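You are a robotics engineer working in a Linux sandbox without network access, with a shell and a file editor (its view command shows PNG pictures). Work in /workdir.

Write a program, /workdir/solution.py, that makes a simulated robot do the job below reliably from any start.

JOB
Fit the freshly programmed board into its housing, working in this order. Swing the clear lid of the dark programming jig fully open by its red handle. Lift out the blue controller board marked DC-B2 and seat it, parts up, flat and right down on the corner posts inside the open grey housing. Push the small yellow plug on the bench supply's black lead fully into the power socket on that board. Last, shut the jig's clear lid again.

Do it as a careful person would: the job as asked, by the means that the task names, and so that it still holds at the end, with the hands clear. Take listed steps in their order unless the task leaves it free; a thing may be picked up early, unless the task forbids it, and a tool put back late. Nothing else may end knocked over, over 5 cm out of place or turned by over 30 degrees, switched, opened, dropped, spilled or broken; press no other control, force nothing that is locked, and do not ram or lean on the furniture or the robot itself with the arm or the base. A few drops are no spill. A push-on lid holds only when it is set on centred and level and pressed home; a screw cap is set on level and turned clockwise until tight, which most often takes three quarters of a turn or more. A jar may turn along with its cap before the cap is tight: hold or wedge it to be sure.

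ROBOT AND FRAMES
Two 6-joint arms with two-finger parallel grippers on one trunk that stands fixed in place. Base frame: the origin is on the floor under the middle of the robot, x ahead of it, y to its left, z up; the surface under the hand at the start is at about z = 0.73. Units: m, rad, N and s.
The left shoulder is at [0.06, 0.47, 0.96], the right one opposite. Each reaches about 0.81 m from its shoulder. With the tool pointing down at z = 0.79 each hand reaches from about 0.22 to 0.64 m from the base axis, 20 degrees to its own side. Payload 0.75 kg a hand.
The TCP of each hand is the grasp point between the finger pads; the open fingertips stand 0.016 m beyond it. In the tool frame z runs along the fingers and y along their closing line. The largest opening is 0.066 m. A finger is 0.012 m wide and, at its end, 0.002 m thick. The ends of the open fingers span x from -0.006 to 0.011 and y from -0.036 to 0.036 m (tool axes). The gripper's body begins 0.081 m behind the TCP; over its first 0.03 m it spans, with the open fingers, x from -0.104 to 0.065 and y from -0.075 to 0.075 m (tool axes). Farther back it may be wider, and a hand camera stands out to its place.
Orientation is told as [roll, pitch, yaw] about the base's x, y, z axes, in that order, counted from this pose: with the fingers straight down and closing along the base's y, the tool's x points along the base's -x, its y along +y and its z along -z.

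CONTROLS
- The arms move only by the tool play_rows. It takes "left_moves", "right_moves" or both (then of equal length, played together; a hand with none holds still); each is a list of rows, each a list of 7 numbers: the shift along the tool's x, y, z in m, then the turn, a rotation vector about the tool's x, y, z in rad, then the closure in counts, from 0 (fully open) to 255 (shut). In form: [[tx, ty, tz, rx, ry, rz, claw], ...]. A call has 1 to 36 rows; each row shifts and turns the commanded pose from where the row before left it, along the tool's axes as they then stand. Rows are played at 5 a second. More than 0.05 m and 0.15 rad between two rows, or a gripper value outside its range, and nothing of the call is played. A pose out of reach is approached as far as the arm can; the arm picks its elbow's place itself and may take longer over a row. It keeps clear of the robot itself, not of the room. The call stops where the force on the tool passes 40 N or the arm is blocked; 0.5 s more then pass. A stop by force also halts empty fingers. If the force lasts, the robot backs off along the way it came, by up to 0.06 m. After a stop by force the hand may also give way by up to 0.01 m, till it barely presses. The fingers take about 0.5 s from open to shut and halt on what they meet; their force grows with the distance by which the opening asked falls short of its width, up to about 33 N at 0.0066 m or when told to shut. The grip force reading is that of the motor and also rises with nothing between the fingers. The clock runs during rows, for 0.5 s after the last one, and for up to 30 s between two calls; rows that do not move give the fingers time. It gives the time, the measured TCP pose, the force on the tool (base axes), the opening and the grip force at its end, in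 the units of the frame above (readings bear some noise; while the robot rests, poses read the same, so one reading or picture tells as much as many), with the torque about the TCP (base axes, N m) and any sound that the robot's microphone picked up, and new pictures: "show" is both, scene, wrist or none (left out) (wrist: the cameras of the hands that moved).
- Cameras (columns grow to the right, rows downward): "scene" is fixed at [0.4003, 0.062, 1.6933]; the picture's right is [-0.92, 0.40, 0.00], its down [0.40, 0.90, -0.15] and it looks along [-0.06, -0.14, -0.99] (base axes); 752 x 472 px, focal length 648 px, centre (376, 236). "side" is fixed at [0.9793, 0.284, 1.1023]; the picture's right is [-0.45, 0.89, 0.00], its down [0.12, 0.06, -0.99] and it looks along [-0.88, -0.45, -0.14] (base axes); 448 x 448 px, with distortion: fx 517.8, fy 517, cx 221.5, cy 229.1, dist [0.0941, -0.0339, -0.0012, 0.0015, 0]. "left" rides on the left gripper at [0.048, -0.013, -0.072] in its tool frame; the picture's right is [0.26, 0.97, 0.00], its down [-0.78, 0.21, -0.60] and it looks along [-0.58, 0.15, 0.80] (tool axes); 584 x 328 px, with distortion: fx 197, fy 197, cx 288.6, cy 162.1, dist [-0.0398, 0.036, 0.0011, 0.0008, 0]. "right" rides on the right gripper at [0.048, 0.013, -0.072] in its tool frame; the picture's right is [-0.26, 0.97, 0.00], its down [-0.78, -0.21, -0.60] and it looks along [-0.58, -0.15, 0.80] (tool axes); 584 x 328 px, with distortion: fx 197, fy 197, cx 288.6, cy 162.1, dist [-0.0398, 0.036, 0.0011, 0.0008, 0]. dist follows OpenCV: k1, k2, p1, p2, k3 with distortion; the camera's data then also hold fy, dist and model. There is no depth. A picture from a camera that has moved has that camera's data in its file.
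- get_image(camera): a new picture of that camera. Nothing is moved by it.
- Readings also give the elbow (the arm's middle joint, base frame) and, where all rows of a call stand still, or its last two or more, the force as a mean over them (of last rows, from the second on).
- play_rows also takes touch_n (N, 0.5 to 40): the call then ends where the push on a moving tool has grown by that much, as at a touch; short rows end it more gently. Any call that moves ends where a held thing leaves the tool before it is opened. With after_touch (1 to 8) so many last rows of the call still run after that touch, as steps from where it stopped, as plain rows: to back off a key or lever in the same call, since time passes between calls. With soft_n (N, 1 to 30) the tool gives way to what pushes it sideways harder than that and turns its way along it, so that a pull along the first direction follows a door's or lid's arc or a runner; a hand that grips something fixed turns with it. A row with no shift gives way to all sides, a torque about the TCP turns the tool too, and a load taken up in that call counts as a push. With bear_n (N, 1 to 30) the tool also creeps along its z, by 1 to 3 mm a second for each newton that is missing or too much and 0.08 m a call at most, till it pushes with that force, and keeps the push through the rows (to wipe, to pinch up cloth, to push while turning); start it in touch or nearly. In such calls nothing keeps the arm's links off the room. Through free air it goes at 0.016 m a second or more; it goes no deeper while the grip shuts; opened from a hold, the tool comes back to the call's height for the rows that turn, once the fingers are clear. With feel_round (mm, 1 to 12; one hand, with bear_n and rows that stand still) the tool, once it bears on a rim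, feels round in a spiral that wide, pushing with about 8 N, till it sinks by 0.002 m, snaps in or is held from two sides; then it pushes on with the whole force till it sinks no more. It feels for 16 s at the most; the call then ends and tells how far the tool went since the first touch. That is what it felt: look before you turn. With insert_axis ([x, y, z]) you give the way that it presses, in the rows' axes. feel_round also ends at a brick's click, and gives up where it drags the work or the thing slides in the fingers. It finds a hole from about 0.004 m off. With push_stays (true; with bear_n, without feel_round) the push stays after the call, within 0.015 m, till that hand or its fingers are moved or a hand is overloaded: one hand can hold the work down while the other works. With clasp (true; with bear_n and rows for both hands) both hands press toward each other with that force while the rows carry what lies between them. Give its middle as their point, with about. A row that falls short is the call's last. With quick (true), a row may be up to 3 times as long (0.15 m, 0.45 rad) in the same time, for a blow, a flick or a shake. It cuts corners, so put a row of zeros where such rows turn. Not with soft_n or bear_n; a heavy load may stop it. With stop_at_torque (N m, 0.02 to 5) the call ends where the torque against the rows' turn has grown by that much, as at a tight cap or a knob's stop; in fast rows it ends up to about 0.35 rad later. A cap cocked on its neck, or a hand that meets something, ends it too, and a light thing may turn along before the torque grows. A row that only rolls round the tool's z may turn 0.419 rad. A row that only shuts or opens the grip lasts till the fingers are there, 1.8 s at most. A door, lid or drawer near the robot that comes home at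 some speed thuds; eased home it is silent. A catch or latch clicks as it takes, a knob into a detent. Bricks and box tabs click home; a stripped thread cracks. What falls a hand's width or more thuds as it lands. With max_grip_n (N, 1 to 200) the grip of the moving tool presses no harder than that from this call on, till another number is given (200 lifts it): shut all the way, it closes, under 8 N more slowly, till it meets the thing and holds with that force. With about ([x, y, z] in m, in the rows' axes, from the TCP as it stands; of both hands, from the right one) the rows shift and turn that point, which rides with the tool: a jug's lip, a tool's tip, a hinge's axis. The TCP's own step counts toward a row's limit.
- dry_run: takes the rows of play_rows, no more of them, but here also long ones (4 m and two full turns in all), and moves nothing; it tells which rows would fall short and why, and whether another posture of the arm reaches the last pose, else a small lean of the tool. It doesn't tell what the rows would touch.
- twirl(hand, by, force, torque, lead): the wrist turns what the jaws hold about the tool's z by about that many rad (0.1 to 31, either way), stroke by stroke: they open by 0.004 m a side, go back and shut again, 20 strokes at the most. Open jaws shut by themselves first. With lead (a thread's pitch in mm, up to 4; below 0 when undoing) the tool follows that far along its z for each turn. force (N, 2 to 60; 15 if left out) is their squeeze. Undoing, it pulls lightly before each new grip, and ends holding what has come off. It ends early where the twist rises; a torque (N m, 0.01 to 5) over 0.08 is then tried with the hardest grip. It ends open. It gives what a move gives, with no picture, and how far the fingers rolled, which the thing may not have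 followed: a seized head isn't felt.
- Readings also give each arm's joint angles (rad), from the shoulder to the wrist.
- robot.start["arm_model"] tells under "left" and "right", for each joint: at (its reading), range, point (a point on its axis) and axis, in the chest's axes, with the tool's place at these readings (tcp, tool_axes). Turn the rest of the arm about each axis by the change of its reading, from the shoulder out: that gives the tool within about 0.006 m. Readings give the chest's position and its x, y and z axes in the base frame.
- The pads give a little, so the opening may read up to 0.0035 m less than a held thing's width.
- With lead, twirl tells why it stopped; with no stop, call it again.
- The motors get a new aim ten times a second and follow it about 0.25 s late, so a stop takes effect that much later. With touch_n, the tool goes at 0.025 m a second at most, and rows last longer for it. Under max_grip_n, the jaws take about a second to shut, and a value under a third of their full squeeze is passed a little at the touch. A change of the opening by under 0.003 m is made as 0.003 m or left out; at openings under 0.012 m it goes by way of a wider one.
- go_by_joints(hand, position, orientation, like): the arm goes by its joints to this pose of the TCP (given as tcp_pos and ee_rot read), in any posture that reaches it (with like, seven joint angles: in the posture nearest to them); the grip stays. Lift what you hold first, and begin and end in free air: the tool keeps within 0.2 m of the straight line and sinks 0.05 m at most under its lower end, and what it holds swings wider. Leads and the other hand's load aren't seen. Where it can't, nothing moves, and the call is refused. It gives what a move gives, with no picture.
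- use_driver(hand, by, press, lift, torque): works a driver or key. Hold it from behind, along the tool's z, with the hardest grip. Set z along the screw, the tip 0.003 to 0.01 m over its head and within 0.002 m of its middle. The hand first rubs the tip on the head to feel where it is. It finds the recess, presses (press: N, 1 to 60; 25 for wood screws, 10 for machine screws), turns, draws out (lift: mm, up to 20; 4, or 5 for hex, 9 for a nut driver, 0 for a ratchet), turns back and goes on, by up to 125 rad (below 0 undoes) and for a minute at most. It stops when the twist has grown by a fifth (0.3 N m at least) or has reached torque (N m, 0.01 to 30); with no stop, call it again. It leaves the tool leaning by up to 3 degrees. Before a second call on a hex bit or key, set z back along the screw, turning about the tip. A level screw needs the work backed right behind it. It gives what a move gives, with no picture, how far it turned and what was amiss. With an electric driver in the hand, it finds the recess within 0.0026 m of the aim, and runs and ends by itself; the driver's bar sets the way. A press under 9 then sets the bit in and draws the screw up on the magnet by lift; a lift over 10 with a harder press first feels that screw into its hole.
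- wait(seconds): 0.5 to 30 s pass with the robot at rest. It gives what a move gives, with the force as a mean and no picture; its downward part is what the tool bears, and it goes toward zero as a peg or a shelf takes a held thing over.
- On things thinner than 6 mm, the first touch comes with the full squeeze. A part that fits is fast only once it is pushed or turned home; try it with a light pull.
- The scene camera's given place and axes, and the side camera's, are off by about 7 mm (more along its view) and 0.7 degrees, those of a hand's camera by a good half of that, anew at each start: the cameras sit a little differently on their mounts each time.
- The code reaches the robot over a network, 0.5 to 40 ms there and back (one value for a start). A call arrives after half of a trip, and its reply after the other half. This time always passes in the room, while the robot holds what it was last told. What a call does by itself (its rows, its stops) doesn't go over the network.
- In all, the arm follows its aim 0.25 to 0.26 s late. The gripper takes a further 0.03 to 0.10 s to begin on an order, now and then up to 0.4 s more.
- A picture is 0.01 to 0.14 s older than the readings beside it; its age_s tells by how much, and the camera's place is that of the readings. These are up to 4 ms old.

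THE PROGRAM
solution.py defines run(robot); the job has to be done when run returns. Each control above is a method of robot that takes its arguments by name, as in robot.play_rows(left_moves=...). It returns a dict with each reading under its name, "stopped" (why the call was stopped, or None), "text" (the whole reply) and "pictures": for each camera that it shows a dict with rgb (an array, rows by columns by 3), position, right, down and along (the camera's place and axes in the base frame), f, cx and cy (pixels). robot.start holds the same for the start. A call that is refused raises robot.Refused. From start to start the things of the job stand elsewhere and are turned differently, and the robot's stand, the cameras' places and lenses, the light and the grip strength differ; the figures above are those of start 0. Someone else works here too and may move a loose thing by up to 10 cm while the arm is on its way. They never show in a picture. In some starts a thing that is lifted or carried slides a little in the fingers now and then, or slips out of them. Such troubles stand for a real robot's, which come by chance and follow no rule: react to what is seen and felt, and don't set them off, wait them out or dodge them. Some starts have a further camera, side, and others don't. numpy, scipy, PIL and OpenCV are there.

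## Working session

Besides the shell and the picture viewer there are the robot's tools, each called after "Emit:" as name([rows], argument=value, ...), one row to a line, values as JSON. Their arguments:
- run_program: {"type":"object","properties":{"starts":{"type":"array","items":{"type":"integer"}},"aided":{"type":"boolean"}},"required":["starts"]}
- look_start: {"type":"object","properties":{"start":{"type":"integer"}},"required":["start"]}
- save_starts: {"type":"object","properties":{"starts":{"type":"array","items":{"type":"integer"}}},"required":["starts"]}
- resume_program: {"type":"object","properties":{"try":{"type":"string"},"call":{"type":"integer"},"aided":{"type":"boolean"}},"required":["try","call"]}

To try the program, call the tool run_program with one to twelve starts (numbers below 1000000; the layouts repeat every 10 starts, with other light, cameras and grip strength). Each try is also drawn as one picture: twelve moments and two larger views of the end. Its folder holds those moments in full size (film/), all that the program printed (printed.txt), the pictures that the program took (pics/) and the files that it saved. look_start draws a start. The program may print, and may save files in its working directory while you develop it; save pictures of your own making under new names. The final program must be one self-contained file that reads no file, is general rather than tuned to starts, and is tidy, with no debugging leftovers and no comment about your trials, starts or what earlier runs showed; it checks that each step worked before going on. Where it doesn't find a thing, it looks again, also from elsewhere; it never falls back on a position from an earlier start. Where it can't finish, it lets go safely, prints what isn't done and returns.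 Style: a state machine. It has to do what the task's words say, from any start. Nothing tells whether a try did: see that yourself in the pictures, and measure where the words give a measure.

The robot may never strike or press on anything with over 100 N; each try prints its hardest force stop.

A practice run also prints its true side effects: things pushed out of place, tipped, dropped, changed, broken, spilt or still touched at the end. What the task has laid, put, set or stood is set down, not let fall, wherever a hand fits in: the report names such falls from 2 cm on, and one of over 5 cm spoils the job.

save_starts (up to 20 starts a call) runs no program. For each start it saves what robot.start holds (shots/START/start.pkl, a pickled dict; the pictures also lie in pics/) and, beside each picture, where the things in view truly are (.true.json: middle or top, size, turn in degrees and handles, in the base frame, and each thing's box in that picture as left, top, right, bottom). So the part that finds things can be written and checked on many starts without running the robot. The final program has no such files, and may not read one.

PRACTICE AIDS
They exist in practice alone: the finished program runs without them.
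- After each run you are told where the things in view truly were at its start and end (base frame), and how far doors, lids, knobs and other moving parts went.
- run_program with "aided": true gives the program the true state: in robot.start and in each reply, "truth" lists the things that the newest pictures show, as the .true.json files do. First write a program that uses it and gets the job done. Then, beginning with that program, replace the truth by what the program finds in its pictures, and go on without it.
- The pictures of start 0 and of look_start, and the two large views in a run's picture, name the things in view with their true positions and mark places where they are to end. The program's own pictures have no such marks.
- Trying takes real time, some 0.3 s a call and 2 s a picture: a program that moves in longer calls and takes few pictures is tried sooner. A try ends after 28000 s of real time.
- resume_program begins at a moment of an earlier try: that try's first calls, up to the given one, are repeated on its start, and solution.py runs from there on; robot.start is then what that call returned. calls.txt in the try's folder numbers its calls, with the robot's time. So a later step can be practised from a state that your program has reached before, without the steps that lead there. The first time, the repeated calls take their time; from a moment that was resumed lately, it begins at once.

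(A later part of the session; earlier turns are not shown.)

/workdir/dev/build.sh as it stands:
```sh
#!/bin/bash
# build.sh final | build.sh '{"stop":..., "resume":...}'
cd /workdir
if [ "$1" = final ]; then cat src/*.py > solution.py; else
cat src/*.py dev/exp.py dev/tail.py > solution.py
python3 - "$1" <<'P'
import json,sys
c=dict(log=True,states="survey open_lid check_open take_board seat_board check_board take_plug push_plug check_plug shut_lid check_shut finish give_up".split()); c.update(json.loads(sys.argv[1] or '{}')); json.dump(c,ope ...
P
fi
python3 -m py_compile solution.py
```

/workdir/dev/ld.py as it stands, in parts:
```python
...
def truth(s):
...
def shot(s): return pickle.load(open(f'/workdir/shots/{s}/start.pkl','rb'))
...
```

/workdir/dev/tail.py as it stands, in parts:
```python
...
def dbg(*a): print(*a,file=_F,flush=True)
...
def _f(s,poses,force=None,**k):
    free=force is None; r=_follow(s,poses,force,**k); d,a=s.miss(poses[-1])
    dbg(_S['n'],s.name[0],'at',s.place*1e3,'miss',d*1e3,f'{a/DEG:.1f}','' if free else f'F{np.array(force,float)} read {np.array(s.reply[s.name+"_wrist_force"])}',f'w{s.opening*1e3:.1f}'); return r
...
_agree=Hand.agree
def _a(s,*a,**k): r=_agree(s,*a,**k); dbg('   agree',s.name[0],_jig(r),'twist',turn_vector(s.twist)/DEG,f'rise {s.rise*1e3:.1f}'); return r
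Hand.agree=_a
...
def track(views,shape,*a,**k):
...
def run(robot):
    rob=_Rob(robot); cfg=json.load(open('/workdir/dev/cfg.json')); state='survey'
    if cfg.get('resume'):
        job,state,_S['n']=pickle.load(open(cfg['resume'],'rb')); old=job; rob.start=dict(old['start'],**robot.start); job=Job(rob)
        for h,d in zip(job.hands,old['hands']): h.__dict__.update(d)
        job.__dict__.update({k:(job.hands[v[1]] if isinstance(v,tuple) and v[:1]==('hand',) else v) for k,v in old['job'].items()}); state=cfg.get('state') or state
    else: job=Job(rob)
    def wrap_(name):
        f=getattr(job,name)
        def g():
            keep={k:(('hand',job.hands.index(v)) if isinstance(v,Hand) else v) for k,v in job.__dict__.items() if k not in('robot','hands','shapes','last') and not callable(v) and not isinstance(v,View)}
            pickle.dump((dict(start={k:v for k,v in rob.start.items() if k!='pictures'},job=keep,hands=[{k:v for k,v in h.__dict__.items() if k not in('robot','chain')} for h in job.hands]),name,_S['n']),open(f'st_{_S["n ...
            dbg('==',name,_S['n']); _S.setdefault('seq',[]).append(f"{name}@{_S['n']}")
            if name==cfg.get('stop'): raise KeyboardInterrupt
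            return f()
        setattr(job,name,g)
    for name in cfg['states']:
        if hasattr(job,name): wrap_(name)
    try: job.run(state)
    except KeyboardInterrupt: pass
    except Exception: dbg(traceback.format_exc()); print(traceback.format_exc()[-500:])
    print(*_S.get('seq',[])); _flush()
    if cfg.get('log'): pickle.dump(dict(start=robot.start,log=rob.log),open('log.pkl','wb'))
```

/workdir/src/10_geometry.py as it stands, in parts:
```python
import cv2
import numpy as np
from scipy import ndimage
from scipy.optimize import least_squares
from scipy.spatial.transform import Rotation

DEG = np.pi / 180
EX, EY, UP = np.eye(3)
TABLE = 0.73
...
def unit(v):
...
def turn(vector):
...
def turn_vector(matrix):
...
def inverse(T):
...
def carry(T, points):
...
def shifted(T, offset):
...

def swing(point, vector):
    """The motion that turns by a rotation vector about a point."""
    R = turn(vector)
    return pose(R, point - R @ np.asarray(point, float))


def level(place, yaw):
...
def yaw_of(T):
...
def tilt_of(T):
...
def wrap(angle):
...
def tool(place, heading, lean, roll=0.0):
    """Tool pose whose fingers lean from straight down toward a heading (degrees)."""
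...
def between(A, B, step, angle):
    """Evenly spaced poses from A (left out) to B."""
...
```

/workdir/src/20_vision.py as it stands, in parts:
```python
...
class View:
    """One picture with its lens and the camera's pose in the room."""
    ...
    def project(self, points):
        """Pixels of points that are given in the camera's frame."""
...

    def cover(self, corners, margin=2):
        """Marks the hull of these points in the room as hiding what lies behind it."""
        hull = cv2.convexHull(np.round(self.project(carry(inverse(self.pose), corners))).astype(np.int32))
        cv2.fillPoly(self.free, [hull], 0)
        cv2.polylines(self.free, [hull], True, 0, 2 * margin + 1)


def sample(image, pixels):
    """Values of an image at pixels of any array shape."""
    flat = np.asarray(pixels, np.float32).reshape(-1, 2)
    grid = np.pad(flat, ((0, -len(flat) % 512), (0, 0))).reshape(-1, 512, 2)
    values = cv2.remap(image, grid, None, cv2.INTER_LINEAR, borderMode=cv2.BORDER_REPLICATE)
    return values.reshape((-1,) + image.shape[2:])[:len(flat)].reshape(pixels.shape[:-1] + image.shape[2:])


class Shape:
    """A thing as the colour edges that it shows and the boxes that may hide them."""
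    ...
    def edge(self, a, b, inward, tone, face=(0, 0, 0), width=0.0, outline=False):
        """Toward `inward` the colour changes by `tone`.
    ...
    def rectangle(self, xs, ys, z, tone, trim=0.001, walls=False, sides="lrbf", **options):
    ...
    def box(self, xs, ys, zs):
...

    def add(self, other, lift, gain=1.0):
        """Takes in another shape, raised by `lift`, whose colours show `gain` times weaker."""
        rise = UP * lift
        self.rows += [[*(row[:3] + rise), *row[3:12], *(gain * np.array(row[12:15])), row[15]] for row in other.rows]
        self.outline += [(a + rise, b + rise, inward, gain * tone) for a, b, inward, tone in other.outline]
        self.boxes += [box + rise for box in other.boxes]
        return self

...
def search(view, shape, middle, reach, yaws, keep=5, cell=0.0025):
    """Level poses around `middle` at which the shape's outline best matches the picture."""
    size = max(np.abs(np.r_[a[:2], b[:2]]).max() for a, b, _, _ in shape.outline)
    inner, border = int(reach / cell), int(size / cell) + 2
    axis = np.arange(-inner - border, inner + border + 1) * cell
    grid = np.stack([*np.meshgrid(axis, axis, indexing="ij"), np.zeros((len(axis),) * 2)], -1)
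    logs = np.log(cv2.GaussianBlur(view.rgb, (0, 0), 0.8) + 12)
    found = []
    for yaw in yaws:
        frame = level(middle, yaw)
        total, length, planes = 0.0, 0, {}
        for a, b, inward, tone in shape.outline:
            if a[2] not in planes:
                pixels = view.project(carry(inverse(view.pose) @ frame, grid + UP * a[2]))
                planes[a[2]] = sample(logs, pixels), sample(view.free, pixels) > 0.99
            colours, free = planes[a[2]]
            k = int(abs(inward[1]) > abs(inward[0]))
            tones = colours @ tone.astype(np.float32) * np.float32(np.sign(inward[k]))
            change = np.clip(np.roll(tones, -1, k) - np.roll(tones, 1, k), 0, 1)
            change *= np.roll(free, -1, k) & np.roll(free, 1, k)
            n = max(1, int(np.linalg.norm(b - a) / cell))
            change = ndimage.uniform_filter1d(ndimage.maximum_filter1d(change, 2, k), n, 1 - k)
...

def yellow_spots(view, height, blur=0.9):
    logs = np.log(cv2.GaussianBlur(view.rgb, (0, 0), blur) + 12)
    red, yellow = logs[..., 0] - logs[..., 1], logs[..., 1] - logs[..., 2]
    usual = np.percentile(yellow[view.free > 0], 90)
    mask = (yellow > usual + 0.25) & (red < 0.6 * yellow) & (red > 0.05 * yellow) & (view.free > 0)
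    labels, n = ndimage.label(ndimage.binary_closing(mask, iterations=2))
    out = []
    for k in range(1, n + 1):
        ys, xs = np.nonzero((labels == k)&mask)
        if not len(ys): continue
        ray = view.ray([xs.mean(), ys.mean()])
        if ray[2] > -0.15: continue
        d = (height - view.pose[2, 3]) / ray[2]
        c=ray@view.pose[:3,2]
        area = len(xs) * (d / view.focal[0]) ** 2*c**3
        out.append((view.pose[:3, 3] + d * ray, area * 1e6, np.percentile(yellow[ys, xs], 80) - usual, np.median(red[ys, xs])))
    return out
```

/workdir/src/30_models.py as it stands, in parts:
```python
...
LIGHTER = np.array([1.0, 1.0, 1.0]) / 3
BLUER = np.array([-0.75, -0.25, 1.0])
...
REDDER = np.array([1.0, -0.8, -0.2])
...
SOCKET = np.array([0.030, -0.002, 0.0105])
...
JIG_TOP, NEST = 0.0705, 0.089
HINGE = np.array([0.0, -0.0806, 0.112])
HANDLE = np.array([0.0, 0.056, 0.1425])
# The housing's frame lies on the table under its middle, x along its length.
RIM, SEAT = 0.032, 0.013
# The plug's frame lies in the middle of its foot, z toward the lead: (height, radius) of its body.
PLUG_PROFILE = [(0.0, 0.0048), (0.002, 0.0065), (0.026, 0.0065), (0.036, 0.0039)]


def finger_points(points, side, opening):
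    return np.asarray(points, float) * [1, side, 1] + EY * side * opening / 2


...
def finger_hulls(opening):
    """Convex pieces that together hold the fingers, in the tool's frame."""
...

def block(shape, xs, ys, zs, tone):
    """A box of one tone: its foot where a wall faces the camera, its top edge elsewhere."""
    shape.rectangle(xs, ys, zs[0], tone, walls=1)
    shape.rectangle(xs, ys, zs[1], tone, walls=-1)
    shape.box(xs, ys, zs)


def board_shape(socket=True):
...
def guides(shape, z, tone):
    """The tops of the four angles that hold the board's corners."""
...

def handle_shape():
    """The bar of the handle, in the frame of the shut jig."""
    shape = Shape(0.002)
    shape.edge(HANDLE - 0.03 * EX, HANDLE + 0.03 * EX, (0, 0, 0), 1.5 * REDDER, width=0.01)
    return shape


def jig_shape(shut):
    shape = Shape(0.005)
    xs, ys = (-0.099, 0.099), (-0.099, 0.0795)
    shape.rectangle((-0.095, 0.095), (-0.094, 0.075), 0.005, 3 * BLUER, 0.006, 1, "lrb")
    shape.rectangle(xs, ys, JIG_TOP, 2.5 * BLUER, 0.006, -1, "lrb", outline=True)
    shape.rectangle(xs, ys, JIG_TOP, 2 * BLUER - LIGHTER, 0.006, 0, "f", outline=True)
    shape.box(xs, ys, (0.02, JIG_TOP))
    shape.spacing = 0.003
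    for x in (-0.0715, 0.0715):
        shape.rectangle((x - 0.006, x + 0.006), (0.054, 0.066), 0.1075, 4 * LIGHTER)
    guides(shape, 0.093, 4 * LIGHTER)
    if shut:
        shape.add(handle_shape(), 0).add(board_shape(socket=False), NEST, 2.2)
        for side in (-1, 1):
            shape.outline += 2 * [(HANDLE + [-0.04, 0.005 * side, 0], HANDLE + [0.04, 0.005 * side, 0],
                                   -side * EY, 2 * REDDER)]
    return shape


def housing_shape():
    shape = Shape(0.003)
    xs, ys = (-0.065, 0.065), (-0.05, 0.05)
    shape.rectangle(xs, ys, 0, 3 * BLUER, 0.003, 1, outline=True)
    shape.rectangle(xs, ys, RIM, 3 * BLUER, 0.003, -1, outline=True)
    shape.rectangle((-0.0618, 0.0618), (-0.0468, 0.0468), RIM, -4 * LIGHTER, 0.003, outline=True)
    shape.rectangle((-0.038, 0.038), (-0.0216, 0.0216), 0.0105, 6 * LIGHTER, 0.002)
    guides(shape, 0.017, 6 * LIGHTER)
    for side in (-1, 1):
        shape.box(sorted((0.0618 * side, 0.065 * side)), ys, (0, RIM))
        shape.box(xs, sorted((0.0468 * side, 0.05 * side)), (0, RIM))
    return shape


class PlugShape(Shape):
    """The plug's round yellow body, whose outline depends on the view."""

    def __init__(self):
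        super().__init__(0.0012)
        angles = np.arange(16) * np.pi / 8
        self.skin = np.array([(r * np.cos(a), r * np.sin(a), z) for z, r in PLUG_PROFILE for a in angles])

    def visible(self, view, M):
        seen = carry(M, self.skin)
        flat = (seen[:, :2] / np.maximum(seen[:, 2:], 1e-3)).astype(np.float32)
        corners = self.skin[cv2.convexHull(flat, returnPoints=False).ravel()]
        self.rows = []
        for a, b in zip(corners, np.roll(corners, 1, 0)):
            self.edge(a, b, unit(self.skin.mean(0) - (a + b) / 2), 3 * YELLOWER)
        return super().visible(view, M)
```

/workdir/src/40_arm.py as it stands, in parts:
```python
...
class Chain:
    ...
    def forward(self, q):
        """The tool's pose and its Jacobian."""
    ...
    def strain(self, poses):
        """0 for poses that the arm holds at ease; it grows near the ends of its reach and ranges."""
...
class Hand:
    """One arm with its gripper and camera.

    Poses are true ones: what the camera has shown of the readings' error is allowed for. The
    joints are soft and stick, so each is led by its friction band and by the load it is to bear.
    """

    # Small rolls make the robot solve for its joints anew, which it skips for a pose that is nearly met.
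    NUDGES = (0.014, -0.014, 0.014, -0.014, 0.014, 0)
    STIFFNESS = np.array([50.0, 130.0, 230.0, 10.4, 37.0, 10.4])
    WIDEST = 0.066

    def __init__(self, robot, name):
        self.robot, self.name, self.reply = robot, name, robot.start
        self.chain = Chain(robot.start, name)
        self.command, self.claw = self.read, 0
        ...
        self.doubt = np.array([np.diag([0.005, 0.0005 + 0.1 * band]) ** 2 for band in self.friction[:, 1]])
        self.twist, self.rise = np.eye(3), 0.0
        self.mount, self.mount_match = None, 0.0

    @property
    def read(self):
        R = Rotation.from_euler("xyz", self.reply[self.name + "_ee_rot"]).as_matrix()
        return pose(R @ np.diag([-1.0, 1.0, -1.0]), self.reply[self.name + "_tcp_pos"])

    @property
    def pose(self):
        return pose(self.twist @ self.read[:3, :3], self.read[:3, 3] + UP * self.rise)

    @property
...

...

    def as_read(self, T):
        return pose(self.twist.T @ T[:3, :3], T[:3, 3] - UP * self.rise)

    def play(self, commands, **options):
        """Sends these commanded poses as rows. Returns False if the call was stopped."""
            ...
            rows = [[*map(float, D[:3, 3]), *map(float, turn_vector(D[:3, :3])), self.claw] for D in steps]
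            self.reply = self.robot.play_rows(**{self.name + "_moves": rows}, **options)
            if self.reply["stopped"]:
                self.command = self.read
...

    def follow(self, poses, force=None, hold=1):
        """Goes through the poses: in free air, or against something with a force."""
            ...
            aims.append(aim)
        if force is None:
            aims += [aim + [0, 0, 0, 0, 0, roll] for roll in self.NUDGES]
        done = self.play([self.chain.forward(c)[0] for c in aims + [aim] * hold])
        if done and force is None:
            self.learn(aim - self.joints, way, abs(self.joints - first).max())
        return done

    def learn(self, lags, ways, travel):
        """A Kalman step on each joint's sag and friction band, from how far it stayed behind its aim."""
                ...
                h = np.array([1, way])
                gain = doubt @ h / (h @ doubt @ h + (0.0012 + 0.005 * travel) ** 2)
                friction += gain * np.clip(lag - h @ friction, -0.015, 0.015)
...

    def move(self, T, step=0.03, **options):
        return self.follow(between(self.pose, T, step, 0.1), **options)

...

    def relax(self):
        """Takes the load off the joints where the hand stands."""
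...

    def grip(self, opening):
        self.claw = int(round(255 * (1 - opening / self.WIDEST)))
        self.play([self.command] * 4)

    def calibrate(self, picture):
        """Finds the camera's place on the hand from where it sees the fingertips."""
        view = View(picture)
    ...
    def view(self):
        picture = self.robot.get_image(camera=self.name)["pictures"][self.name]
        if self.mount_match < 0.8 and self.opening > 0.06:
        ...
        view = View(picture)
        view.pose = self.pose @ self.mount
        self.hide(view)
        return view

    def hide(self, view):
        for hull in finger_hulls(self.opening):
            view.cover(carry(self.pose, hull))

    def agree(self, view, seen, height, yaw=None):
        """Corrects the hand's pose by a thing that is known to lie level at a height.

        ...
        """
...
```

```bash
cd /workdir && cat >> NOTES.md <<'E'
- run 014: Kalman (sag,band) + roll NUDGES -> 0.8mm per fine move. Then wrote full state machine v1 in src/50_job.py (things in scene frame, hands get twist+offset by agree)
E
cp -r src dev/src_old1 && python3 - <<'P'
s=open('src/10_geometry.py').read()
s=s.replace("from scipy.optimize import least_squares\n","")
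s=s.replace("import cv2\n",'''"""Moves the programmed board from its jig into its housing, plugs the supply lead in and shuts the jig."""
from collections import Counter

import cv2
''')
s=s.replace('''def swing(point''','''def offset(T, step):
    """The pose moved along its own axes."""
    return pose(T[:3, :3], carry(T, step))


def swing(point''')
s=s.rstrip()+'''


def grid(*axes):
    return np.stack(np.meshgrid(*axes, indexing="ij"), -1).reshape(-1, len(axes))
'''
open('src/10_geometry.py','w').write('\n'.join(s.split('\n'))+'\n')

s=open('src/20_vision.py').read()
s=s[:s.index('def yellow_spots')].rstrip()
s=s.replace('''    def cover(self''','''    def pixels(self, points):
        """Pixels of points that are given in the room's frame."""
        return self.project(carry(inverse(self.pose), points))

    def meet(self, pixel, height):
        """The point at a height that a pixel looks at."""
        ray = self.ray(pixel)
        return self.pose[:3, 3] + ray * (height - self.pose[2, 3]) / min(ray[2], -0.02)

    def logs(self, blur=0.8):
        return np.log(cv2.GaussianBlur(self.rgb, (0, 0), blur) + 12)

    def cover(self''')
s=s.replace("np.round(self.project(carry(inverse(self.pose), corners)))","np.round(self.pixels(corners))")
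s=s.replace('''    grid = np.pad(flat, ((0, -len(flat) % 512), (0, 0))).reshape(-1, 512, 2)
    values = cv2.remap(image, grid,''','''    table = np.pad(flat, ((0, -len(flat) % 512), (0, 0))).reshape(-1, 512, 2)
    values = cv2.remap(image, table,''')
s=s.replace('''    grid = np.stack([*np.meshgrid(axis, axis, indexing="ij"), np.zeros((len(axis),) * 2)], -1)
    logs = np.log(cv2.GaussianBlur(view.rgb, (0, 0), 0.8) + 12)
    found = []
''','''    plane = grid(axis, axis, [0]).reshape(len(axis), -1, 3)
    logs, found = view.logs(), []
''').replace("view.project(carry(inverse(view.pose) @ frame, grid + UP * a[2]))","view.pixels(carry(frame, plane + UP * a[2]))")
s=s.replace('''    def add(self, other, lift, gain=1.0):''','''    def add(self, other, lift, gain=1.0):''')
s+='''


def find(view, shape, guess, reach, turns, spread, least):
    """The best match of a shape near a guess, also turned by these degrees, or None."""
    best, match = track([view], shape, guess, spread, (14, 10, 6, 4, 3, 2))
    if match < 0.75:
        cell = 0.0025 if reach < 0.08 else 0.004
        for T in search(view, shape, guess[:3, 3], reach, yaw_of(guess) + np.array(turns) * DEG, cell=cell):
            T, score = track([view], shape, T, spread, (8, 5, 4, 3, 2))
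            if score > match:
                best, match = T, score
    return best if match >= least else None


def reddest(view, choices):
    """Which of several sets of points lies on red best, and how red it is."""
    red = np.clip(view.logs(1.5) @ np.float32([1, -1.3, 0.3]) - 0.25, 0, 0.7) * view.free
    redness = sample(red, view.pixels(choices)).mean(1)
    return redness.argmax(), redness.max()


def yellow_spots(view, height):
    """Places at a height that show a small patch of a deeper yellow than the bench's."""
    logs = view.logs(0.9)
    red, yellow = logs[..., 0] - logs[..., 1], logs[..., 1] - logs[..., 2]
    deep = yellow > np.percentile(yellow[view.free > 0], 90) + 0.2
    deep &= (red < 0.6 * yellow) & (red > 0.05 * yellow) & (view.free > 0)
    labels, count = ndimage.label(ndimage.binary_dilation(deep, iterations=2))
    spots = []
    for label in range(1, count + 1):
        pixels = np.argwhere(deep & (labels == label))[:, ::-1]
        place = view.meet(pixels.mean(0), height)
        sight = carry(inverse(view.pose), place)
        area = len(pixels) * sight[2] ** 3 / np.linalg.norm(sight) / view.focal.prod()
        if 12e-6 < area < 650e-6:
            spots.append(place)
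    return spots


def clutter(view, middle):
    """1 where the picture shows something else than the bare bench around a place on it."""
    logs = view.logs(0.6)
    light, yellow = logs.mean(2), logs[..., 1] - logs[..., 2]
    around = view.pixels(middle + grid(*[np.linspace(-0.07, 0.07, 15)] * 2, [0]))
    bench = sample(yellow, around) >= np.percentile(sample(yellow, around), 60)
    other = light < np.median(sample(light, around)[bench]) - 0.55
    other |= yellow < 0.45 * np.median(sample(yellow, around)[bench])
    return cv2.GaussianBlur(ndimage.binary_dilation(other | (view.free < 1)).astype(np.float32), (0, 0), 1)


'''
open('src/20_vision.py','w').write(s)

s=open('src/30_models.py').read()
s=s.replace('''HANDLE = np.array([0.0, 0.056, 0.1425])
''','''HANDLE = np.array([0.0, 0.056, 0.1425])
LID_OPEN = 95
# The middle line of the handle's arch, from the middle of its bar.
ARCH = np.array([(x, 0, np.interp(abs(x), [0, 0.012, 0.022, 0.030, 0.035, 0.0395],
                                  [0, -0.0005, -0.002, -0.0053, -0.0115, -0.0275]))
                 for x in (-0.039, -0.037, -0.035, -0.03, -0.022, -0.012, 0, 0.012, 0.022, 0.03, 0.035, 0.037, 0.039)])
''')
a=s.index("# The plug's frame"); b=s.index("def finger_points")
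s=s[:a]+'''# The plug's frame lies on its axis where it is pinched, z toward the lead; its body as (z, radius).
PLUG_PROFILE = [(-0.021, 0.0048), (-0.019, 0.0065), (0.005, 0.0065), (0.015, 0.0039)]
FOOT = np.array([0, 0, -0.021])

# Boxes that the hands keep clear of, as ranges along x, y and z of the thing's frame.
JIG_SOLIDS = [((-0.1, 0.1), (-0.1, 0.1), (0, JIG_TOP)), ((-0.095, 0.095), (-0.095, -0.07), (0, 0.118)),
              ((-0.078, -0.065), (0.054, 0.066), (0, 0.108)), ((0.065, 0.078), (0.054, 0.066), (0, 0.108))]
LID_SOLIDS = [((-0.08, 0.08), (-0.08, 0.07), (0.09, 0.116)), ((-0.045, 0.045), (0.05, 0.062), (0.11, 0.148))]
WALLS = [((-0.065, -0.0618), (-0.05, 0.05), (0, RIM)), ((0.0618, 0.065), (-0.05, 0.05), (0, RIM)),
         ((-0.065, 0.065), (-0.05, -0.0468), (0, RIM)), ((-0.065, 0.065), (0.0468, 0.05), (0, RIM))]
BOARD_CORNERS = grid([-0.05, 0.05], [-0.035, 0.035], [-0.002, 0])


def lid_pose(jig, angle):
    """Where the frame of the shut lid, which is that of the jig, has got to at an angle in degrees."""
    return jig @ swing(HINGE, EX * angle * DEG)


'''+s[b:]
s=s.replace('''def block(''','''def finger_cloud(openings):
    """Points on the outside of the fingers at these openings, in the tool's frame."""
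    blade = [(x0 + share * x1, 0.001 + 0.024 * share, 0.016 - 0.061 * share)
             for share in np.linspace(0, 1, 9) for x0, x1 in ((0.008, 0.013), (0.0035, -0.005), (-0.001, -0.023))]
    return np.vstack([finger_points(blade, side, opening) for side in (-1, 1) for opening in openings])


# Points on the gripper's body and camera, in the tool's frame.
GRIPPER_CLOUD = np.vstack([grid([-0.025, 0.025], np.linspace(-0.075, 0.075, 9), [-0.081, -0.111]),
                           grid([-0.104, -0.08, -0.055], np.linspace(-0.03, 0.03, 4), [-0.081, -0.111]),
                           grid([0.045, 0.065], np.linspace(-0.035, 0.035, 4), [-0.075, -0.105])])


def block(''')
a=s.index("def handle_shape"); b=s.index("def jig_shape")
s=s[:a]+'''def handle_shape():
    shape = Shape(0.003)
    for a, b in zip(ARCH, ARCH[1:]):
        shape.edge(a, b, (0, 0, 0), 1.5 * REDDER, width=0.0095)
    return shape


'''+s[b:]
s=s.replace('''        shape.add(handle_shape(), 0).add(board_shape(socket=False), NEST, 2.2)
''','''        shape.add(board_shape(socket=False), NEST, 2.2)
        shape.edge(HANDLE - 0.03 * EX, HANDLE + 0.03 * EX, (0, 0, 0), 1.5 * REDDER, width=0.01)
''')
a=s.index("def housing_shape"); b=s.index("class PlugShape")
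s=s[:a]+'''def housing_shape(empty):
    shape = Shape(0.003)
    xs, ys = (-0.065, 0.065), (-0.05, 0.05)
    shape.rectangle(xs, ys, 0, 3 * BLUER, 0.003, 1, outline=True)
    shape.rectangle(xs, ys, RIM, 3 * BLUER, 0.003, -1, outline=True)
    shape.rectangle((-0.0618, 0.0618), (-0.0468, 0.0468), RIM, -4 * LIGHTER, 0.003, outline=True)
    guides(shape, 0.017, 6 * LIGHTER)
    if empty:
        shape.rectangle((-0.038, 0.038), (-0.0216, 0.0216), 0.0105, 6 * LIGHTER, 0.002)
    for wall in WALLS:
        shape.box(*wall)
    return shape


def seated_shape():
    """The board as far as the housing's walls let it be seen."""
    shape = board_shape()
    for xs, ys, _ in WALLS:
        shape.box(xs, ys, (-SEAT, RIM - SEAT + 0.002))
    return shape


'''+s[b:]
open('src/30_models.py','w').write(s)

s=open('src/40_arm.py').read()
s=s.replace("NUDGES = (0.014, -0.014, 0.014, -0.014, 0.014, 0)","NUDGES = (0.03, -0.03, 0.03, -0.03, 0.014, -0.014, 0.014, 0)")
s=s.replace("self.twist, self.rise = np.eye(3), 0.0","self.twist, self.shift, self.heard = np.eye(3), np.zeros(3), \"\"")
s=s.replace("self.read[:3, 3] + UP * self.rise","self.read[:3, 3] + self.shift").replace("T[:3, 3] - UP * self.rise","T[:3, 3] - self.shift")
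s=s.replace('''    def as_read(''','''    @property
    def holds(self):
        return self.claw == 255 and self.opening > 0.004

    def as_read(''')
s=s.replace('''    def play(self, commands, **options):''','''    def play(self, commands):''')
s=s.replace('''rows}, **options)
''','''rows})
            self.heard += str(self.reply.get("heard", ""))
''')
s=s.replace("def follow(self, poses, force=None, hold=1):","def follow(self, poses, force=None, fine=False):")
s=s.replace('''        if force is None:
            aims += [aim + [0, 0, 0, 0, 0, roll] for roll in self.NUDGES]
        done = self.play([self.chain.forward(c)[0] for c in aims + [aim] * hold])
        if done and force is None:
            self.learn(aim - self.joints, way, abs(self.joints - first).max())
''','''        aims += [aim + [0, 0, 0, 0, 0, roll] for roll in (self.NUDGES if fine else [0])]
        done = self.play([self.chain.forward(c)[0] for c in aims + [aim]])
        if done and force is None:
            self.learn(aim - self.joints, way, abs(self.joints - first).max(), 0.0012 if fine else 0.005)
''')
s=s.replace("def learn(self, lags, ways, travel):","def learn(self, lags, ways, travel, noise):").replace("(0.0012 + 0.005 * travel)","(noise + 0.005 * travel)")
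a=s.index("    def move("); b=s.index("    def relax(")
s=s[:a]+'''    def move(self, T, step=0.02, **options):
        return self.follow(between(self.pose, T, step, 0.1), **options)

    def settle(self, T, within, tries=4):
        """Moves until the hand is that near to the pose."""
        for _ in range(tries):
            miss = inverse(self.pose) @ T
            if np.linalg.norm(miss[:3, 3]) < within and np.linalg.norm(turn_vector(miss[:3, :3])) < 12 * within:
                return
            self.move(T, 0.015, fine=True)

'''+s[b:]
s=s.replace('''    def grip(self, opening):
        self.claw = int(round(255 * (1 - opening / self.WIDEST)))
        self.play([self.command] * 4)
''','''    def grip(self, opening):
        claw = int(round(255 * (1 - opening / self.WIDEST)))
        if claw != self.claw:
            self.claw = claw
            self.play([self.command] * 5)
''')
s=s.replace('''        view.pose = self.pose @ self.mount
        self.hide(view)
        return view

    def hide(self, view):
        for hull in finger_hulls(self.opening):
            view.cover(carry(self.pose, hull))
''','''        view.pose = self.pose @ self.mount
        for hull in finger_hulls(self.opening):
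            view.cover(carry(self.pose, hull))
        return view
''')
s=s[:s.index("    def agree(")]+'''    def agree(self, view, seen, known):
        """Corrects the hand's pose, and with it the view's, by a thing whose pose is known.

        What is too much for an error of the hand is the thing's own move: returns its pose.
        """
        R = known[:3, :3] @ seen[:3, :3].T
        if abs(yaw_of(R @ self.twist)) > 8 * DEG:
            R = turn(-UP * yaw_of(R)) @ R
        place = self.place + R @ (seen[:3, 3] - self.place)
        error = known[:3, 3] - place
        if np.linalg.norm((self.shift + error)[:2]) > 0.03:
            error[:2] = 0
        self.twist, self.shift = R @ self.twist, self.shift + error
        view.pose = self.pose @ self.mount
        return pose(R @ seen[:3, :3], place + error)


'''
open('src/40_arm.py','w').write(s)

s=open('dev/tail.py').read()
s=s.replace("f'rise {s.rise*1e3:.1f}'","'shift',s.shift*1e3")
s=s.replace("d,a=s.miss(poses[-1])","d=poses[-1][:3,3]-s.place; a=np.linalg.norm(turn_vector(poses[-1][:3,:3]@s.pose[:3,:3].T))")
open('dev/tail.py','w').write(s)
P
cat > src/50_job.py <<'P'
# ---------------------------------------------------------------- the bench

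class Bench:
    """What is known of the things, and the looks and moves that all steps share."""

    # How far a thing may seem off its expected pose: shifts and turns along its own axes.
    AFAR = [0.02, 0.02, 0.008, 0.012, 0.012, 0.1]
    ROUGH = [0.02, 0.02, 0.02, 0.07, 0.07, 0.07]
    FINE = [0.01, 0.01, 0.004, 0.02, 0.02, 0.04]

    def __init__(self, robot):
        self.robot = robot
        self.hands = [Hand(robot, "left"), Hand(robot, "right")]
        self.jig = self.housing = self.board = self.plug = None
        self.lid = 0.0
        self.shapes = {"shut jig": jig_shape(True), "jig": jig_shape(False), "handle": handle_shape(),
                       "loaded jig": jig_shape(False).add(board_shape(), NEST), "plug": PlugShape(),
                       "empty housing": housing_shape(True), "housing": housing_shape(False),
                       "board": board_shape(), "seated board": seated_shape()}

    def crowding(self, T, points, margin=0.006):
        """How deep these points of the tool come into the bench, the jig or the housing."""
        points = carry(T, points)
        depth = TABLE + margin - points[:, 2].min()
        lid = None if self.jig is None else lid_pose(self.jig, self.lid)
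        for frame, boxes in ((self.jig, JIG_SOLIDS), (lid, LID_SOLIDS), (self.housing, WALLS)):
            if frame is not None:
                local, (low, high) = carry(inverse(frame), points)[:, None], np.moveaxis(boxes, 2, 0)
                depth = max(depth, np.minimum(local - low, high - local).min(2).max() + margin)
        return max(depth, 0.0)

    def awkwardness(self, hand, poses, opening=0.026):
        points = np.vstack([GRIPPER_CLOUD, finger_cloud([opening])])
        return hand.chain.strain(poses) + 600 * max(self.crowding(T, points) for T in poses)

    @staticmethod
    def easiest(choices, trouble):
        """The best of (dislike, choice) pairs, with each choice's trouble added to its dislike."""
        best, least = None, 60.0
        for dislike, choice in sorted(choices, key=lambda pair: pair[0]):
            if dislike < least and (total := dislike + trouble(*choice)) < least:
                best, least = choice, total
        return best

    def travel(self, hand, T):
        """Goes to a pose, straight if that way is free, else over the things."""
        points = np.vstack([GRIPPER_CLOUD, finger_cloud([hand.opening])])
        allowed = max(self.crowding(end, points, 0.025) for end in (hand.pose, T))
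        for height in TABLE + np.array([0, 0.16, 0.24, 0.33]):
            path = [hand.pose]
            for stop in [shifted(end, UP * max(0, height - end[2, 3])) for end in (hand.pose, T)] + [T]:
                path += between(path[-1], stop, 0.035, 0.1)
            if max(self.crowding(step, points, 0.025) for step in path) <= allowed + 0.001:
                break
        return hand.follow(path[1:])

    def park(self, *hands):
        for hand in hands:
            side = np.sign(hand.chain.shoulder[1])
            rest = tool([0.31, 0.36 * side, TABLE + 0.34], -25 * side, 0)
            for _ in range(3):
                if np.linalg.norm(hand.place - rest[:3, 3]) > 0.04:
                    self.travel(hand, rest)
            hand.grip(hand.WIDEST)

    def others(self, hand):
        return [other for other in self.hands if other is not hand]

    def withdraw(self, hand, opening=0.026):
        """Lets go and draws the fingers back along themselves."""
        hand.relax()
        hand.grip(opening)
        back = unit(0.3 * UP - hand.pose[:3, 2])
        hand.follow([shifted(hand.pose, way * back) for way in (0.006, 0.014, 0.024, 0.036, 0.05, 0.07)])

    def overviews(self):
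        """Pictures of the bench: the scene camera's first, then those of the empty hands from several places."""
        empty = [hand for hand in self.hands if not hand.holds]
        self.park(*empty)
        yield View(self.robot.get_image(camera="scene")["pictures"]["scene"])
        for hand in empty:
            side = np.sign(hand.chain.shoulder[1])
            for x, y, heading in ((0.27, 0.28, 0), (0.42, 0.25, -10), (0.27, 0.08, 0), (0.42, 0.08, -30)):
                self.travel(hand, tool([x, y * side, TABLE + 0.34], heading * side, 10))
                yield hand.view()
            self.park(hand)

    def look_for(self, name, last, turns, least):
        """Looks over the bench for a thing that stands on it. Returns the view and the pose seen."""
        guess = level([0.45, 0, TABLE], 0) if last is None else last
        for view in self.overviews():
            spread = self.AFAR if view.pose[2, 3] > TABLE + 0.6 else self.ROUGH
            seen = find(view, self.shapes[name], guess, 0.35, turns, spread, least)
            if seen is not None:
                return view, seen
        return None, None

    def find_jig(self):
        """Finds the jig and the angle of its lid."""
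        if self.jig is None:
            view, seen = self.look_for("shut jig", None, np.arange(0, 360, 7.5), 0.44)
        else:
            view, seen = self.look_for("jig", self.jig, np.arange(-45, 46, 7.5), 0.45)
        if seen is None:
            return False
        self.jig = level([*seen[:2, 3], TABLE], yaw_of(seen))
        angles = np.arange(0, LID_OPEN + 6.0)
        best, redness = reddest(view, np.array([carry(lid_pose(seen, a), HANDLE + ARCH) for a in angles]))
        self.lid = 0.0 if angles[best] < 25 else min(angles[best], LID_OPEN)
        return redness > 0.15

    def find_housing(self, name):
        _, seen = self.look_for(name, self.housing, np.arange(0, 180, 7.5), 0.6)
        if seen is not None:
            like = yaw_of(self.jig if self.housing is None else self.housing)
            self.housing = level([*seen[:2, 3], TABLE], like + wrap(2 * (yaw_of(seen) - like)) / 2)
        return seen is not None

    def sight(self, hand, view, name, known, spread, reach=0.05, least=0.55):
        """Finds a level thing from near by and corrects the hand's pose by it."""
        seen = find(view, self.shapes[name], known, reach, (-14, -7, 0, 7, 14), spread, least)
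        return None if seen is None else hand.agree(view, seen, known)


# ---------------------------------------------------------------- the job

class Job(Bench):
    """The state machine: each state is a method that returns the name of the next."""

    STEPS = ["open the jig's lid", "seat the board in the housing", "plug the supply lead in", "shut the jig's lid"]
    MOST_VISITS = 8

    def __init__(self, robot):
        super().__init__(robot)
        self.done, self.visits = 0, Counter()
        self.hand = self.held = self.taken = None
        self.not_plugs, self.plug_views = [], []

    def run(self, state="start"):
        while state:
            self.visits[state] += 1
            if self.visits[state] > self.MOST_VISITS:
                state = "give_up"
            try:
                state = getattr(self, state)()
            except self.robot.Refused:
                state = None if state == "give_up" else "give_up"

    def start(self):
        for hand in self.hands:
            hand.calibrate(self.robot.start["pictures"][hand.name])
        return "survey"

    def survey(self):
        return "open_lid" if self.find_jig() and self.find_housing("empty housing") else "survey"

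    # The lid

    def handle_grip(self, angle, side, lean):
        """The fingers lean along the handle's bar and turn with the lid by half of its angle."""
        place = carry(lid_pose(self.jig, angle), HANDLE - 0.02 * side * EX)
        return tool(place, yaw_of(self.jig) / DEG + 90 * (1 - side), lean, 0.5 * side * angle)

    def sight_handle(self, hand, reach):
        view, known = hand.view(), offset(lid_pose(self.jig, self.lid), HANDLE)
        steps = np.linspace(-reach, reach, 25)
        shifts = grid(steps, steps, [0]) @ view.pose[:3, :3].T
        best, _ = reddest(view, carry(known, ARCH) + shifts[:, None])
        seen, match = track([view], self.shapes["handle"], shifted(known, shifts[best]),
                            [0.01, 0.01, 0.01, 0.015, 0.02, 0.03], (12, 8, 6, 4, 4))
        if match < 0.3:
            return False
        jig = offset(hand.agree(view, seen, known), -HANDLE) @ inverse(lid_pose(np.eye(4), self.lid))
        self.jig = level([*jig[:2, 3], TABLE], yaw_of(jig))
        return True

    def grip_handle(self):
        """Takes the handle. Returns the hand and its grip at any angle of the lid, or None."""
        choice = self.easiest(
            [(0.04 * abs(lean - 52), (hand, side, lean))
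             for hand in self.hands for side in (1, -1) for lean in range(12, 58, 5)],
            lambda hand, side, lean: hand.chain.strain([self.handle_grip(a, side, lean) for a in (0, 45, LID_OPEN)]))
        if choice is None:
            return None
        hand, side, lean = choice
        self.park(*self.others(hand))

        def grip(angle, away=0.0):
            T = self.handle_grip(angle, side, lean)
            return shifted(T, away * unit(lid_pose(self.jig, angle)[:3, 2] - 2 * T[:3, 2]))

        self.travel(hand, grip(self.lid, 0.1))
        hand.grip(0.034)
        for reach, away in ((0.05, 0.05), (0.025, 0.025), (0.012, 0.0)):
            if not self.sight_handle(hand, reach):
                self.withdraw(hand, 0.034)
                return None
            hand.settle(grip(self.lid, away), 0.002 + 0.05 * away, 3)
        hand.grip(0)
        if hand.holds:
            return hand, grip
        self.withdraw(hand, 0.034)
        return None

    def swing_lid(self, hand, grip, end):
        """Leads the handle along its arc, gently: only the catch gets more force, for the jig stands loose."""
        def bearing():
            _, y, z = carry(inverse(self.jig), hand.place) - HINGE
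            return np.arctan2(z, y) / DEG

        zero, way, force = bearing() - self.lid, np.sign(end - LID_OPEN / 2), 2.0
        for _ in range(25):
            caught = way > 0 and self.lid < 3.5
            force = force if caught else 1.0
            goal = self.lid + way * min(2 if caught else 16, max(way * (end - self.lid), 0) + 1)
            angles = np.linspace(self.lid, goal, 2 + int(abs(goal - self.lid) / 2.1))[1:]
            along = unit(grip(goal + way)[:3, 3] - grip(goal)[:3, 3])
            unstopped = hand.follow([grip(angle) for angle in angles], force * along)
            before, self.lid = self.lid, bearing() - zero
            stalled = unstopped and way * (self.lid - before) < 1 and abs(end - self.lid) < 10
            if stalled or way * (self.lid - end) > 0.5 or not hand.holds or force > 18:
                return
            force += 1.2

    def open_lid(self):
        if held := self.grip_handle():
            self.swing_lid(*held, LID_OPEN + 1)
            self.withdraw(held[0], 0.034)
        return "check_open"

    def check_open(self):
        if not self.find_jig():
            return "check_open"
        if self.lid < LID_OPEN - 4:
            return "open_lid"
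        self.done = max(self.done, 1)
        self.board = shifted(self.jig, UP * NEST)
        return "take_board" if self.find_housing("empty housing") else "give_up"

    def shut_lid(self):
        if not self.find_jig():
            return "shut_lid"
        held = self.grip_handle()
        if held is None:
            return "shut_lid"
        hand, grip = held
        self.swing_lid(hand, grip, 0)
        if self.lid < 10:
            for force in (3, 6):
                hand.move(shifted(hand.pose, -0.001 * UP), force=-force * UP)
        pressed = hand.holds and self.lid < 10
        self.withdraw(hand, 0.034)
        return "check_shut" if pressed else "shut_lid"

    def check_shut(self):
        if not self.find_jig():
            return "check_shut"
        if self.lid > 0:
            return "shut_lid"
        self.done = 4
        return "finish"

    # The board

    @staticmethod
    def socket_grip(board, heading, lean):
        """The board is wider than the gripper opens, so it is taken by its socket."""
        sin, cos = np.sin(lean * DEG), np.cos(lean * DEG)
        back = (0.0035 * cos - 0.0125 * sin) * turn(UP * heading * DEG)[:, 0]
        return board @ tool(SOCKET * [1, 1, 0] + back + UP * (0.016 * cos + 0.008 * sin + 0.0015), heading, lean)

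    def seat(self, turned=False):
        return self.housing @ level(UP * SEAT, np.pi * turned)

    def find_board(self):
        """Looks for a board that is not where it was expected."""
        if not self.find_jig():
            return "find_board"
        for view in self.overviews():
            for height in (0.002, RIM, NEST - 0.008):
                guess = level([*self.housing[:2, 3], TABLE + height], yaw_of(self.housing))
                seen = find(view, self.shapes["board"], guess, 0.3, np.arange(0, 360, 10),
                            [0.02, 0.02, 0.02, 0.2, 0.2, 0.2], 0.6)
                if seen is not None:
                    self.board = seen
                    self.find_housing("housing")
                    return "take_board"
        return "give_up"

    def take_board(self):
        def trouble(hand, heading, lean, turned):
            ends = [self.socket_grip(T, heading, lean) for T in (self.board, self.seat(turned))]
            return self.awkwardness(hand, ends + [shifted(ends[1], UP * 0.11)])

        choice = self.easiest(
            [(0.04 * abs(lean - 27) + 0.5 * (heading != -90) + 0.5 * turned, (hand, heading, lean, turned))
             for hand in self.hands for heading in (-90, 0, 90, 180) for lean in range(3, 46, 6) for turned in (0, 1)],
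            trouble)
        if choice is None:
            return "give_up"
        hand, heading, lean, turned = choice
        self.park(*self.others(hand))
        self.travel(hand, shifted(offset(self.socket_grip(self.board, heading, lean / 2), (0.03, 0, 0)), UP * 0.08))
        spread = [0.02, 0.02, 0.02, 0.15, 0.15, 0.1]
        for height in (0.035, 0.014, 0.0, 0.0):
            view = hand.view()
            if height > 0.03 and np.linalg.norm(self.board[:3, 3] - carry(self.jig, UP * NEST)) < 0.02:
                if (jig := self.sight(hand, view, "loaded jig", self.jig, self.ROUGH)) is not None:
                    self.jig, self.board = jig, shifted(jig, UP * NEST)
            seen = find(view, self.shapes["board"], self.board, 0.015 + height, (-10, 0, 10), spread, 0.5)
            if seen is None:
                self.withdraw(hand)
                return "find_board"
            self.board, spread = seen, self.FINE
            hand.grip(0.025)
            hand.settle(shifted(self.socket_grip(self.board, heading, lean), UP * height), 0.0012 + 0.06 * height)
        self.hand, self.taken, self.held = hand, hand.pose, inverse(hand.pose) @ self.board
        self.housing = self.housing @ level(np.zeros(3), np.pi * turned)
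        hand.grip(0)
        if hand.holds:
            hand.move(shifted(hand.pose, UP * 0.03), 0.006)
        return "seat_board"

    def watch_board(self, view, name):
        """Sees how the board sits in the fingers now."""
        expected = self.hand.pose @ self.held
        for spread, reaches in (([0.001] * 3 + [0.03] * 3, (6, 4, 3, 2)),
                                ([0.005] * 3 + [0.2] * 3, (30, 20, 14, 10, 6, 4, 3, 2))):
            seen, match = track([view], self.shapes[name], expected, spread, reaches)
            if match > 0.55:
                self.held = inverse(self.hand.pose) @ seen
                return True
        return False

    def seat_board(self):
        hand = self.hand
        if not hand.holds:
            self.withdraw(hand)
            return "find_board"
        if not self.watch_board(hand.view(), "board"):
            return "put_board_back"
        aside = unit(-hand.pose[:3, 2] * [1, 1, 0] + 0.2 * hand.pose[:3, 0] * [1, 1, 0])
        high = max((hand.pose @ self.held)[2, 3] - TABLE - SEAT, 0.06)
        hand.move(shifted(hand.pose, UP * (TABLE + SEAT + high - (hand.pose @ self.held)[2, 3])))
        hand.move(shifted(self.seat(), UP * high + 0.03 * aside) @ inverse(self.held))
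        spread = self.ROUGH
        for height, side in ((0.07, 0.03), (0.045, 0.02), (0.028, 0), (0.011, 0), (0.008, 0)):
            if hand.holds:
                hand.settle(shifted(self.seat(), UP * height + side * aside) @ inverse(self.held),
                            0.0005 + 0.05 * height)
            if not hand.holds:
                return "seat_board"
            view = hand.view()
            if not self.watch_board(view, "board" if height > 0.02 else "seated board"):
                return "put_board_back"
            view.cover(carry(hand.pose @ self.held, BOARD_CORNERS))
            seen = self.sight(hand, view, "empty housing", self.housing, spread, 0.01 + 0.6 * height,
                              0.65 if height > 0.02 else 0.45)
            if seen is None:
                return "refind_housing"
            self.housing, spread = seen, self.FINE
        hand.settle(shifted(self.seat(), UP * 0.008) @ inverse(self.held), 0.0008)
        hand.move(shifted(self.seat(), -UP * 0.002) @ inverse(self.held), 0.003, force=-0.5 * UP)
        self.withdraw(hand, 0.025)
        return "check_board"

    def refind_housing(self):
        """Holds the board over the place that it came from, where it hides the housing least."""
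        hand, above = self.hand, shifted(self.taken, UP * 0.03)
        hand.move(shifted(hand.pose, UP * max(0.03, above[2, 3] - hand.place[2])))
        hand.move(pose(above[:3, :3], [*above[:2, 3], hand.place[2]]))
        return "seat_board" if not hand.holds or self.find_housing("empty housing") else "put_board_back"

    def put_back(self):
        """Sets what the hand holds down where it was taken from."""
        hand = self.hand
        if hand is not None and hand.holds:
            high = max(self.taken[2, 3] + 0.03, hand.place[2] + 0.03)
            for T in (hand.pose, self.taken):
                hand.move(shifted(T, UP * (high - T[2, 3])))
            hand.settle(shifted(self.taken, UP * 0.012), 0.002)
            hand.move(self.taken, 0.004, force=-0.5 * UP)
        if hand is not None:
            self.withdraw(hand)

    def put_board_back(self):
        self.put_back()
        return "find_board"

    def inspect_board(self, hand, view):
        """Finds housing and board in one picture. Returns how far the board is off its seat, or None."""
        housing = self.sight(hand, view, "housing", self.housing, self.ROUGH)
        if housing is None:
            return None
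        self.housing = housing
        board = find(view, self.shapes["seated board"], self.seat(), 0.03, (-10, 0, 10),
                     [0.01, 0.01, 0.006, 0.08, 0.08, 0.1], 0.5)
        if board is None:
            return None
        self.board = board
        return carry(inverse(self.seat()) @ board, BOARD_CORNERS) - BOARD_CORNERS

    def check_board(self):
        hand, offs = self.hand, []
        heading = yaw_of(hand.pose @ np.diag([-1.0, 1, -1, 1])) / DEG
        for turned in (0, 25):
            self.travel(hand, offset(tool(carry(self.housing, UP * 0.115), heading + turned, 18), (0.035, 0, 0)))
            hand.grip(hand.WIDEST)
            if (off := self.inspect_board(hand, hand.view())) is not None:
                offs.append(off)
        if not offs:
            return "find_board"
        off = np.mean(offs, 0)
        if off[:, 2].max() > 0.003 or abs(off[:, :2]).max() > 0.004:
            return "take_board"
        self.done = max(self.done, 2)
        return "find_plug"

    # The plug

    @staticmethod
    def plug_grip(plug, heading, lean):
        return offset(plug @ tool(np.zeros(3), heading, lean), (-0.002, 0, -0.008))

    def radial(self, hand, place):
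        x, y = (place - hand.chain.shoulder)[:2]
        return np.arctan2(y, x) / DEG

    def find_plug(self):
        def possible(spot):
            x, y, _ = carry(inverse(self.jig), spot)
            return (max(abs(x), abs(y)) > 0.112 and np.linalg.norm(spot - self.housing[:3, 3]) < 0.45
                    and all(np.linalg.norm(spot - other) > 0.02 for other in self.not_plugs))

        for view in self.overviews():
            spots = [spot for spot in yellow_spots(view, TABLE + 0.02) if possible(spot)]
            if spots:
                self.plug = level(min(spots, key=lambda spot: np.linalg.norm(spot - self.housing[:3, 3])), 0)
                self.plug_views = [(view, self.plug)]
                return "take_plug"
        self.not_plugs = []
        return "find_plug"

    def sight_plug(self, hand, view, reach):
        """Finds the standing plug from near by and corrects the hand's height by it."""
        starts = [self.plug] + [level(spot, 0) for spot in yellow_spots(view, self.plug[2, 3] - 0.002)
                                if np.linalg.norm(spot - self.plug[:3, 3]) < reach]
        seen, match = max((track([view], self.shapes["plug"], T, [0.02, 0.02, 0.004, 0.03, 0.03, 0.001],
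                                 (10, 6, 4, 3, 2)) for T in starts), key=lambda fit: fit[1])
        if match < 0.6:
            return False
        rise = 0.7 * (TABLE - FOOT[2] - seen[2, 3])
        hand.shift, view.pose = hand.shift + UP * rise, shifted(view.pose, UP * rise)
        self.plug = level(view.meet(view.pixels(seen[:3, 3] + UP * rise), TABLE - FOOT[2]), 0)
        return True

    def take_plug(self):
        place = self.plug[:3, 3]
        hand = min(self.hands, key=lambda hand: np.linalg.norm(place - hand.chain.shoulder))
        self.park(*self.others(hand))
        self.travel(hand, offset(tool(place + UP * 0.11, self.radial(hand, place), 14), (0.02, 0, 0)))
        view = hand.view()
        if not self.sight_plug(hand, view, 0.13):
            self.not_plugs.append(place)
            return "find_plug"
        views = [(view, self.plug)] + self.plug_views * bool(np.linalg.norm(self.plug[:3, 3] - place) < 0.04)
        maps = [(view, T, clutter(view, carry(T, FOOT))) for view, T in views]
        sweep = finger_cloud([0.014, 0.021, 0.028])

        def dislike(heading, lean):
            """What stands in the fingers' way shows in all views: the lead, above all."""
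            points = carry(self.plug_grip(np.eye(4), heading, lean), sweep)
            met = np.min([sample(other, view.pixels(carry(T, points))) for view, T, other in maps], 0)
            return 25 * np.mean(met * (points[:, 2] < 0.04)) + 0.02 * abs(lean - 20) + 0.004 * abs(heading - radial)

        radial = self.radial(hand, place)
        choice = self.easiest(
            [(dislike(radial + turned, lean), (radial + turned, lean))
             for turned in range(-100, 101, 10) for lean in (12, 20, 28, 36)],
            lambda heading, lean: self.awkwardness(
                hand, [offset(self.plug_grip(self.plug, heading, lean), (0, 0, -away)) for away in (0, 0.06)]))
        if choice is None:
            return "give_up"
        hand.grip(0.028)
        for away in (0.075, 0.045, 0.022, 0.0):
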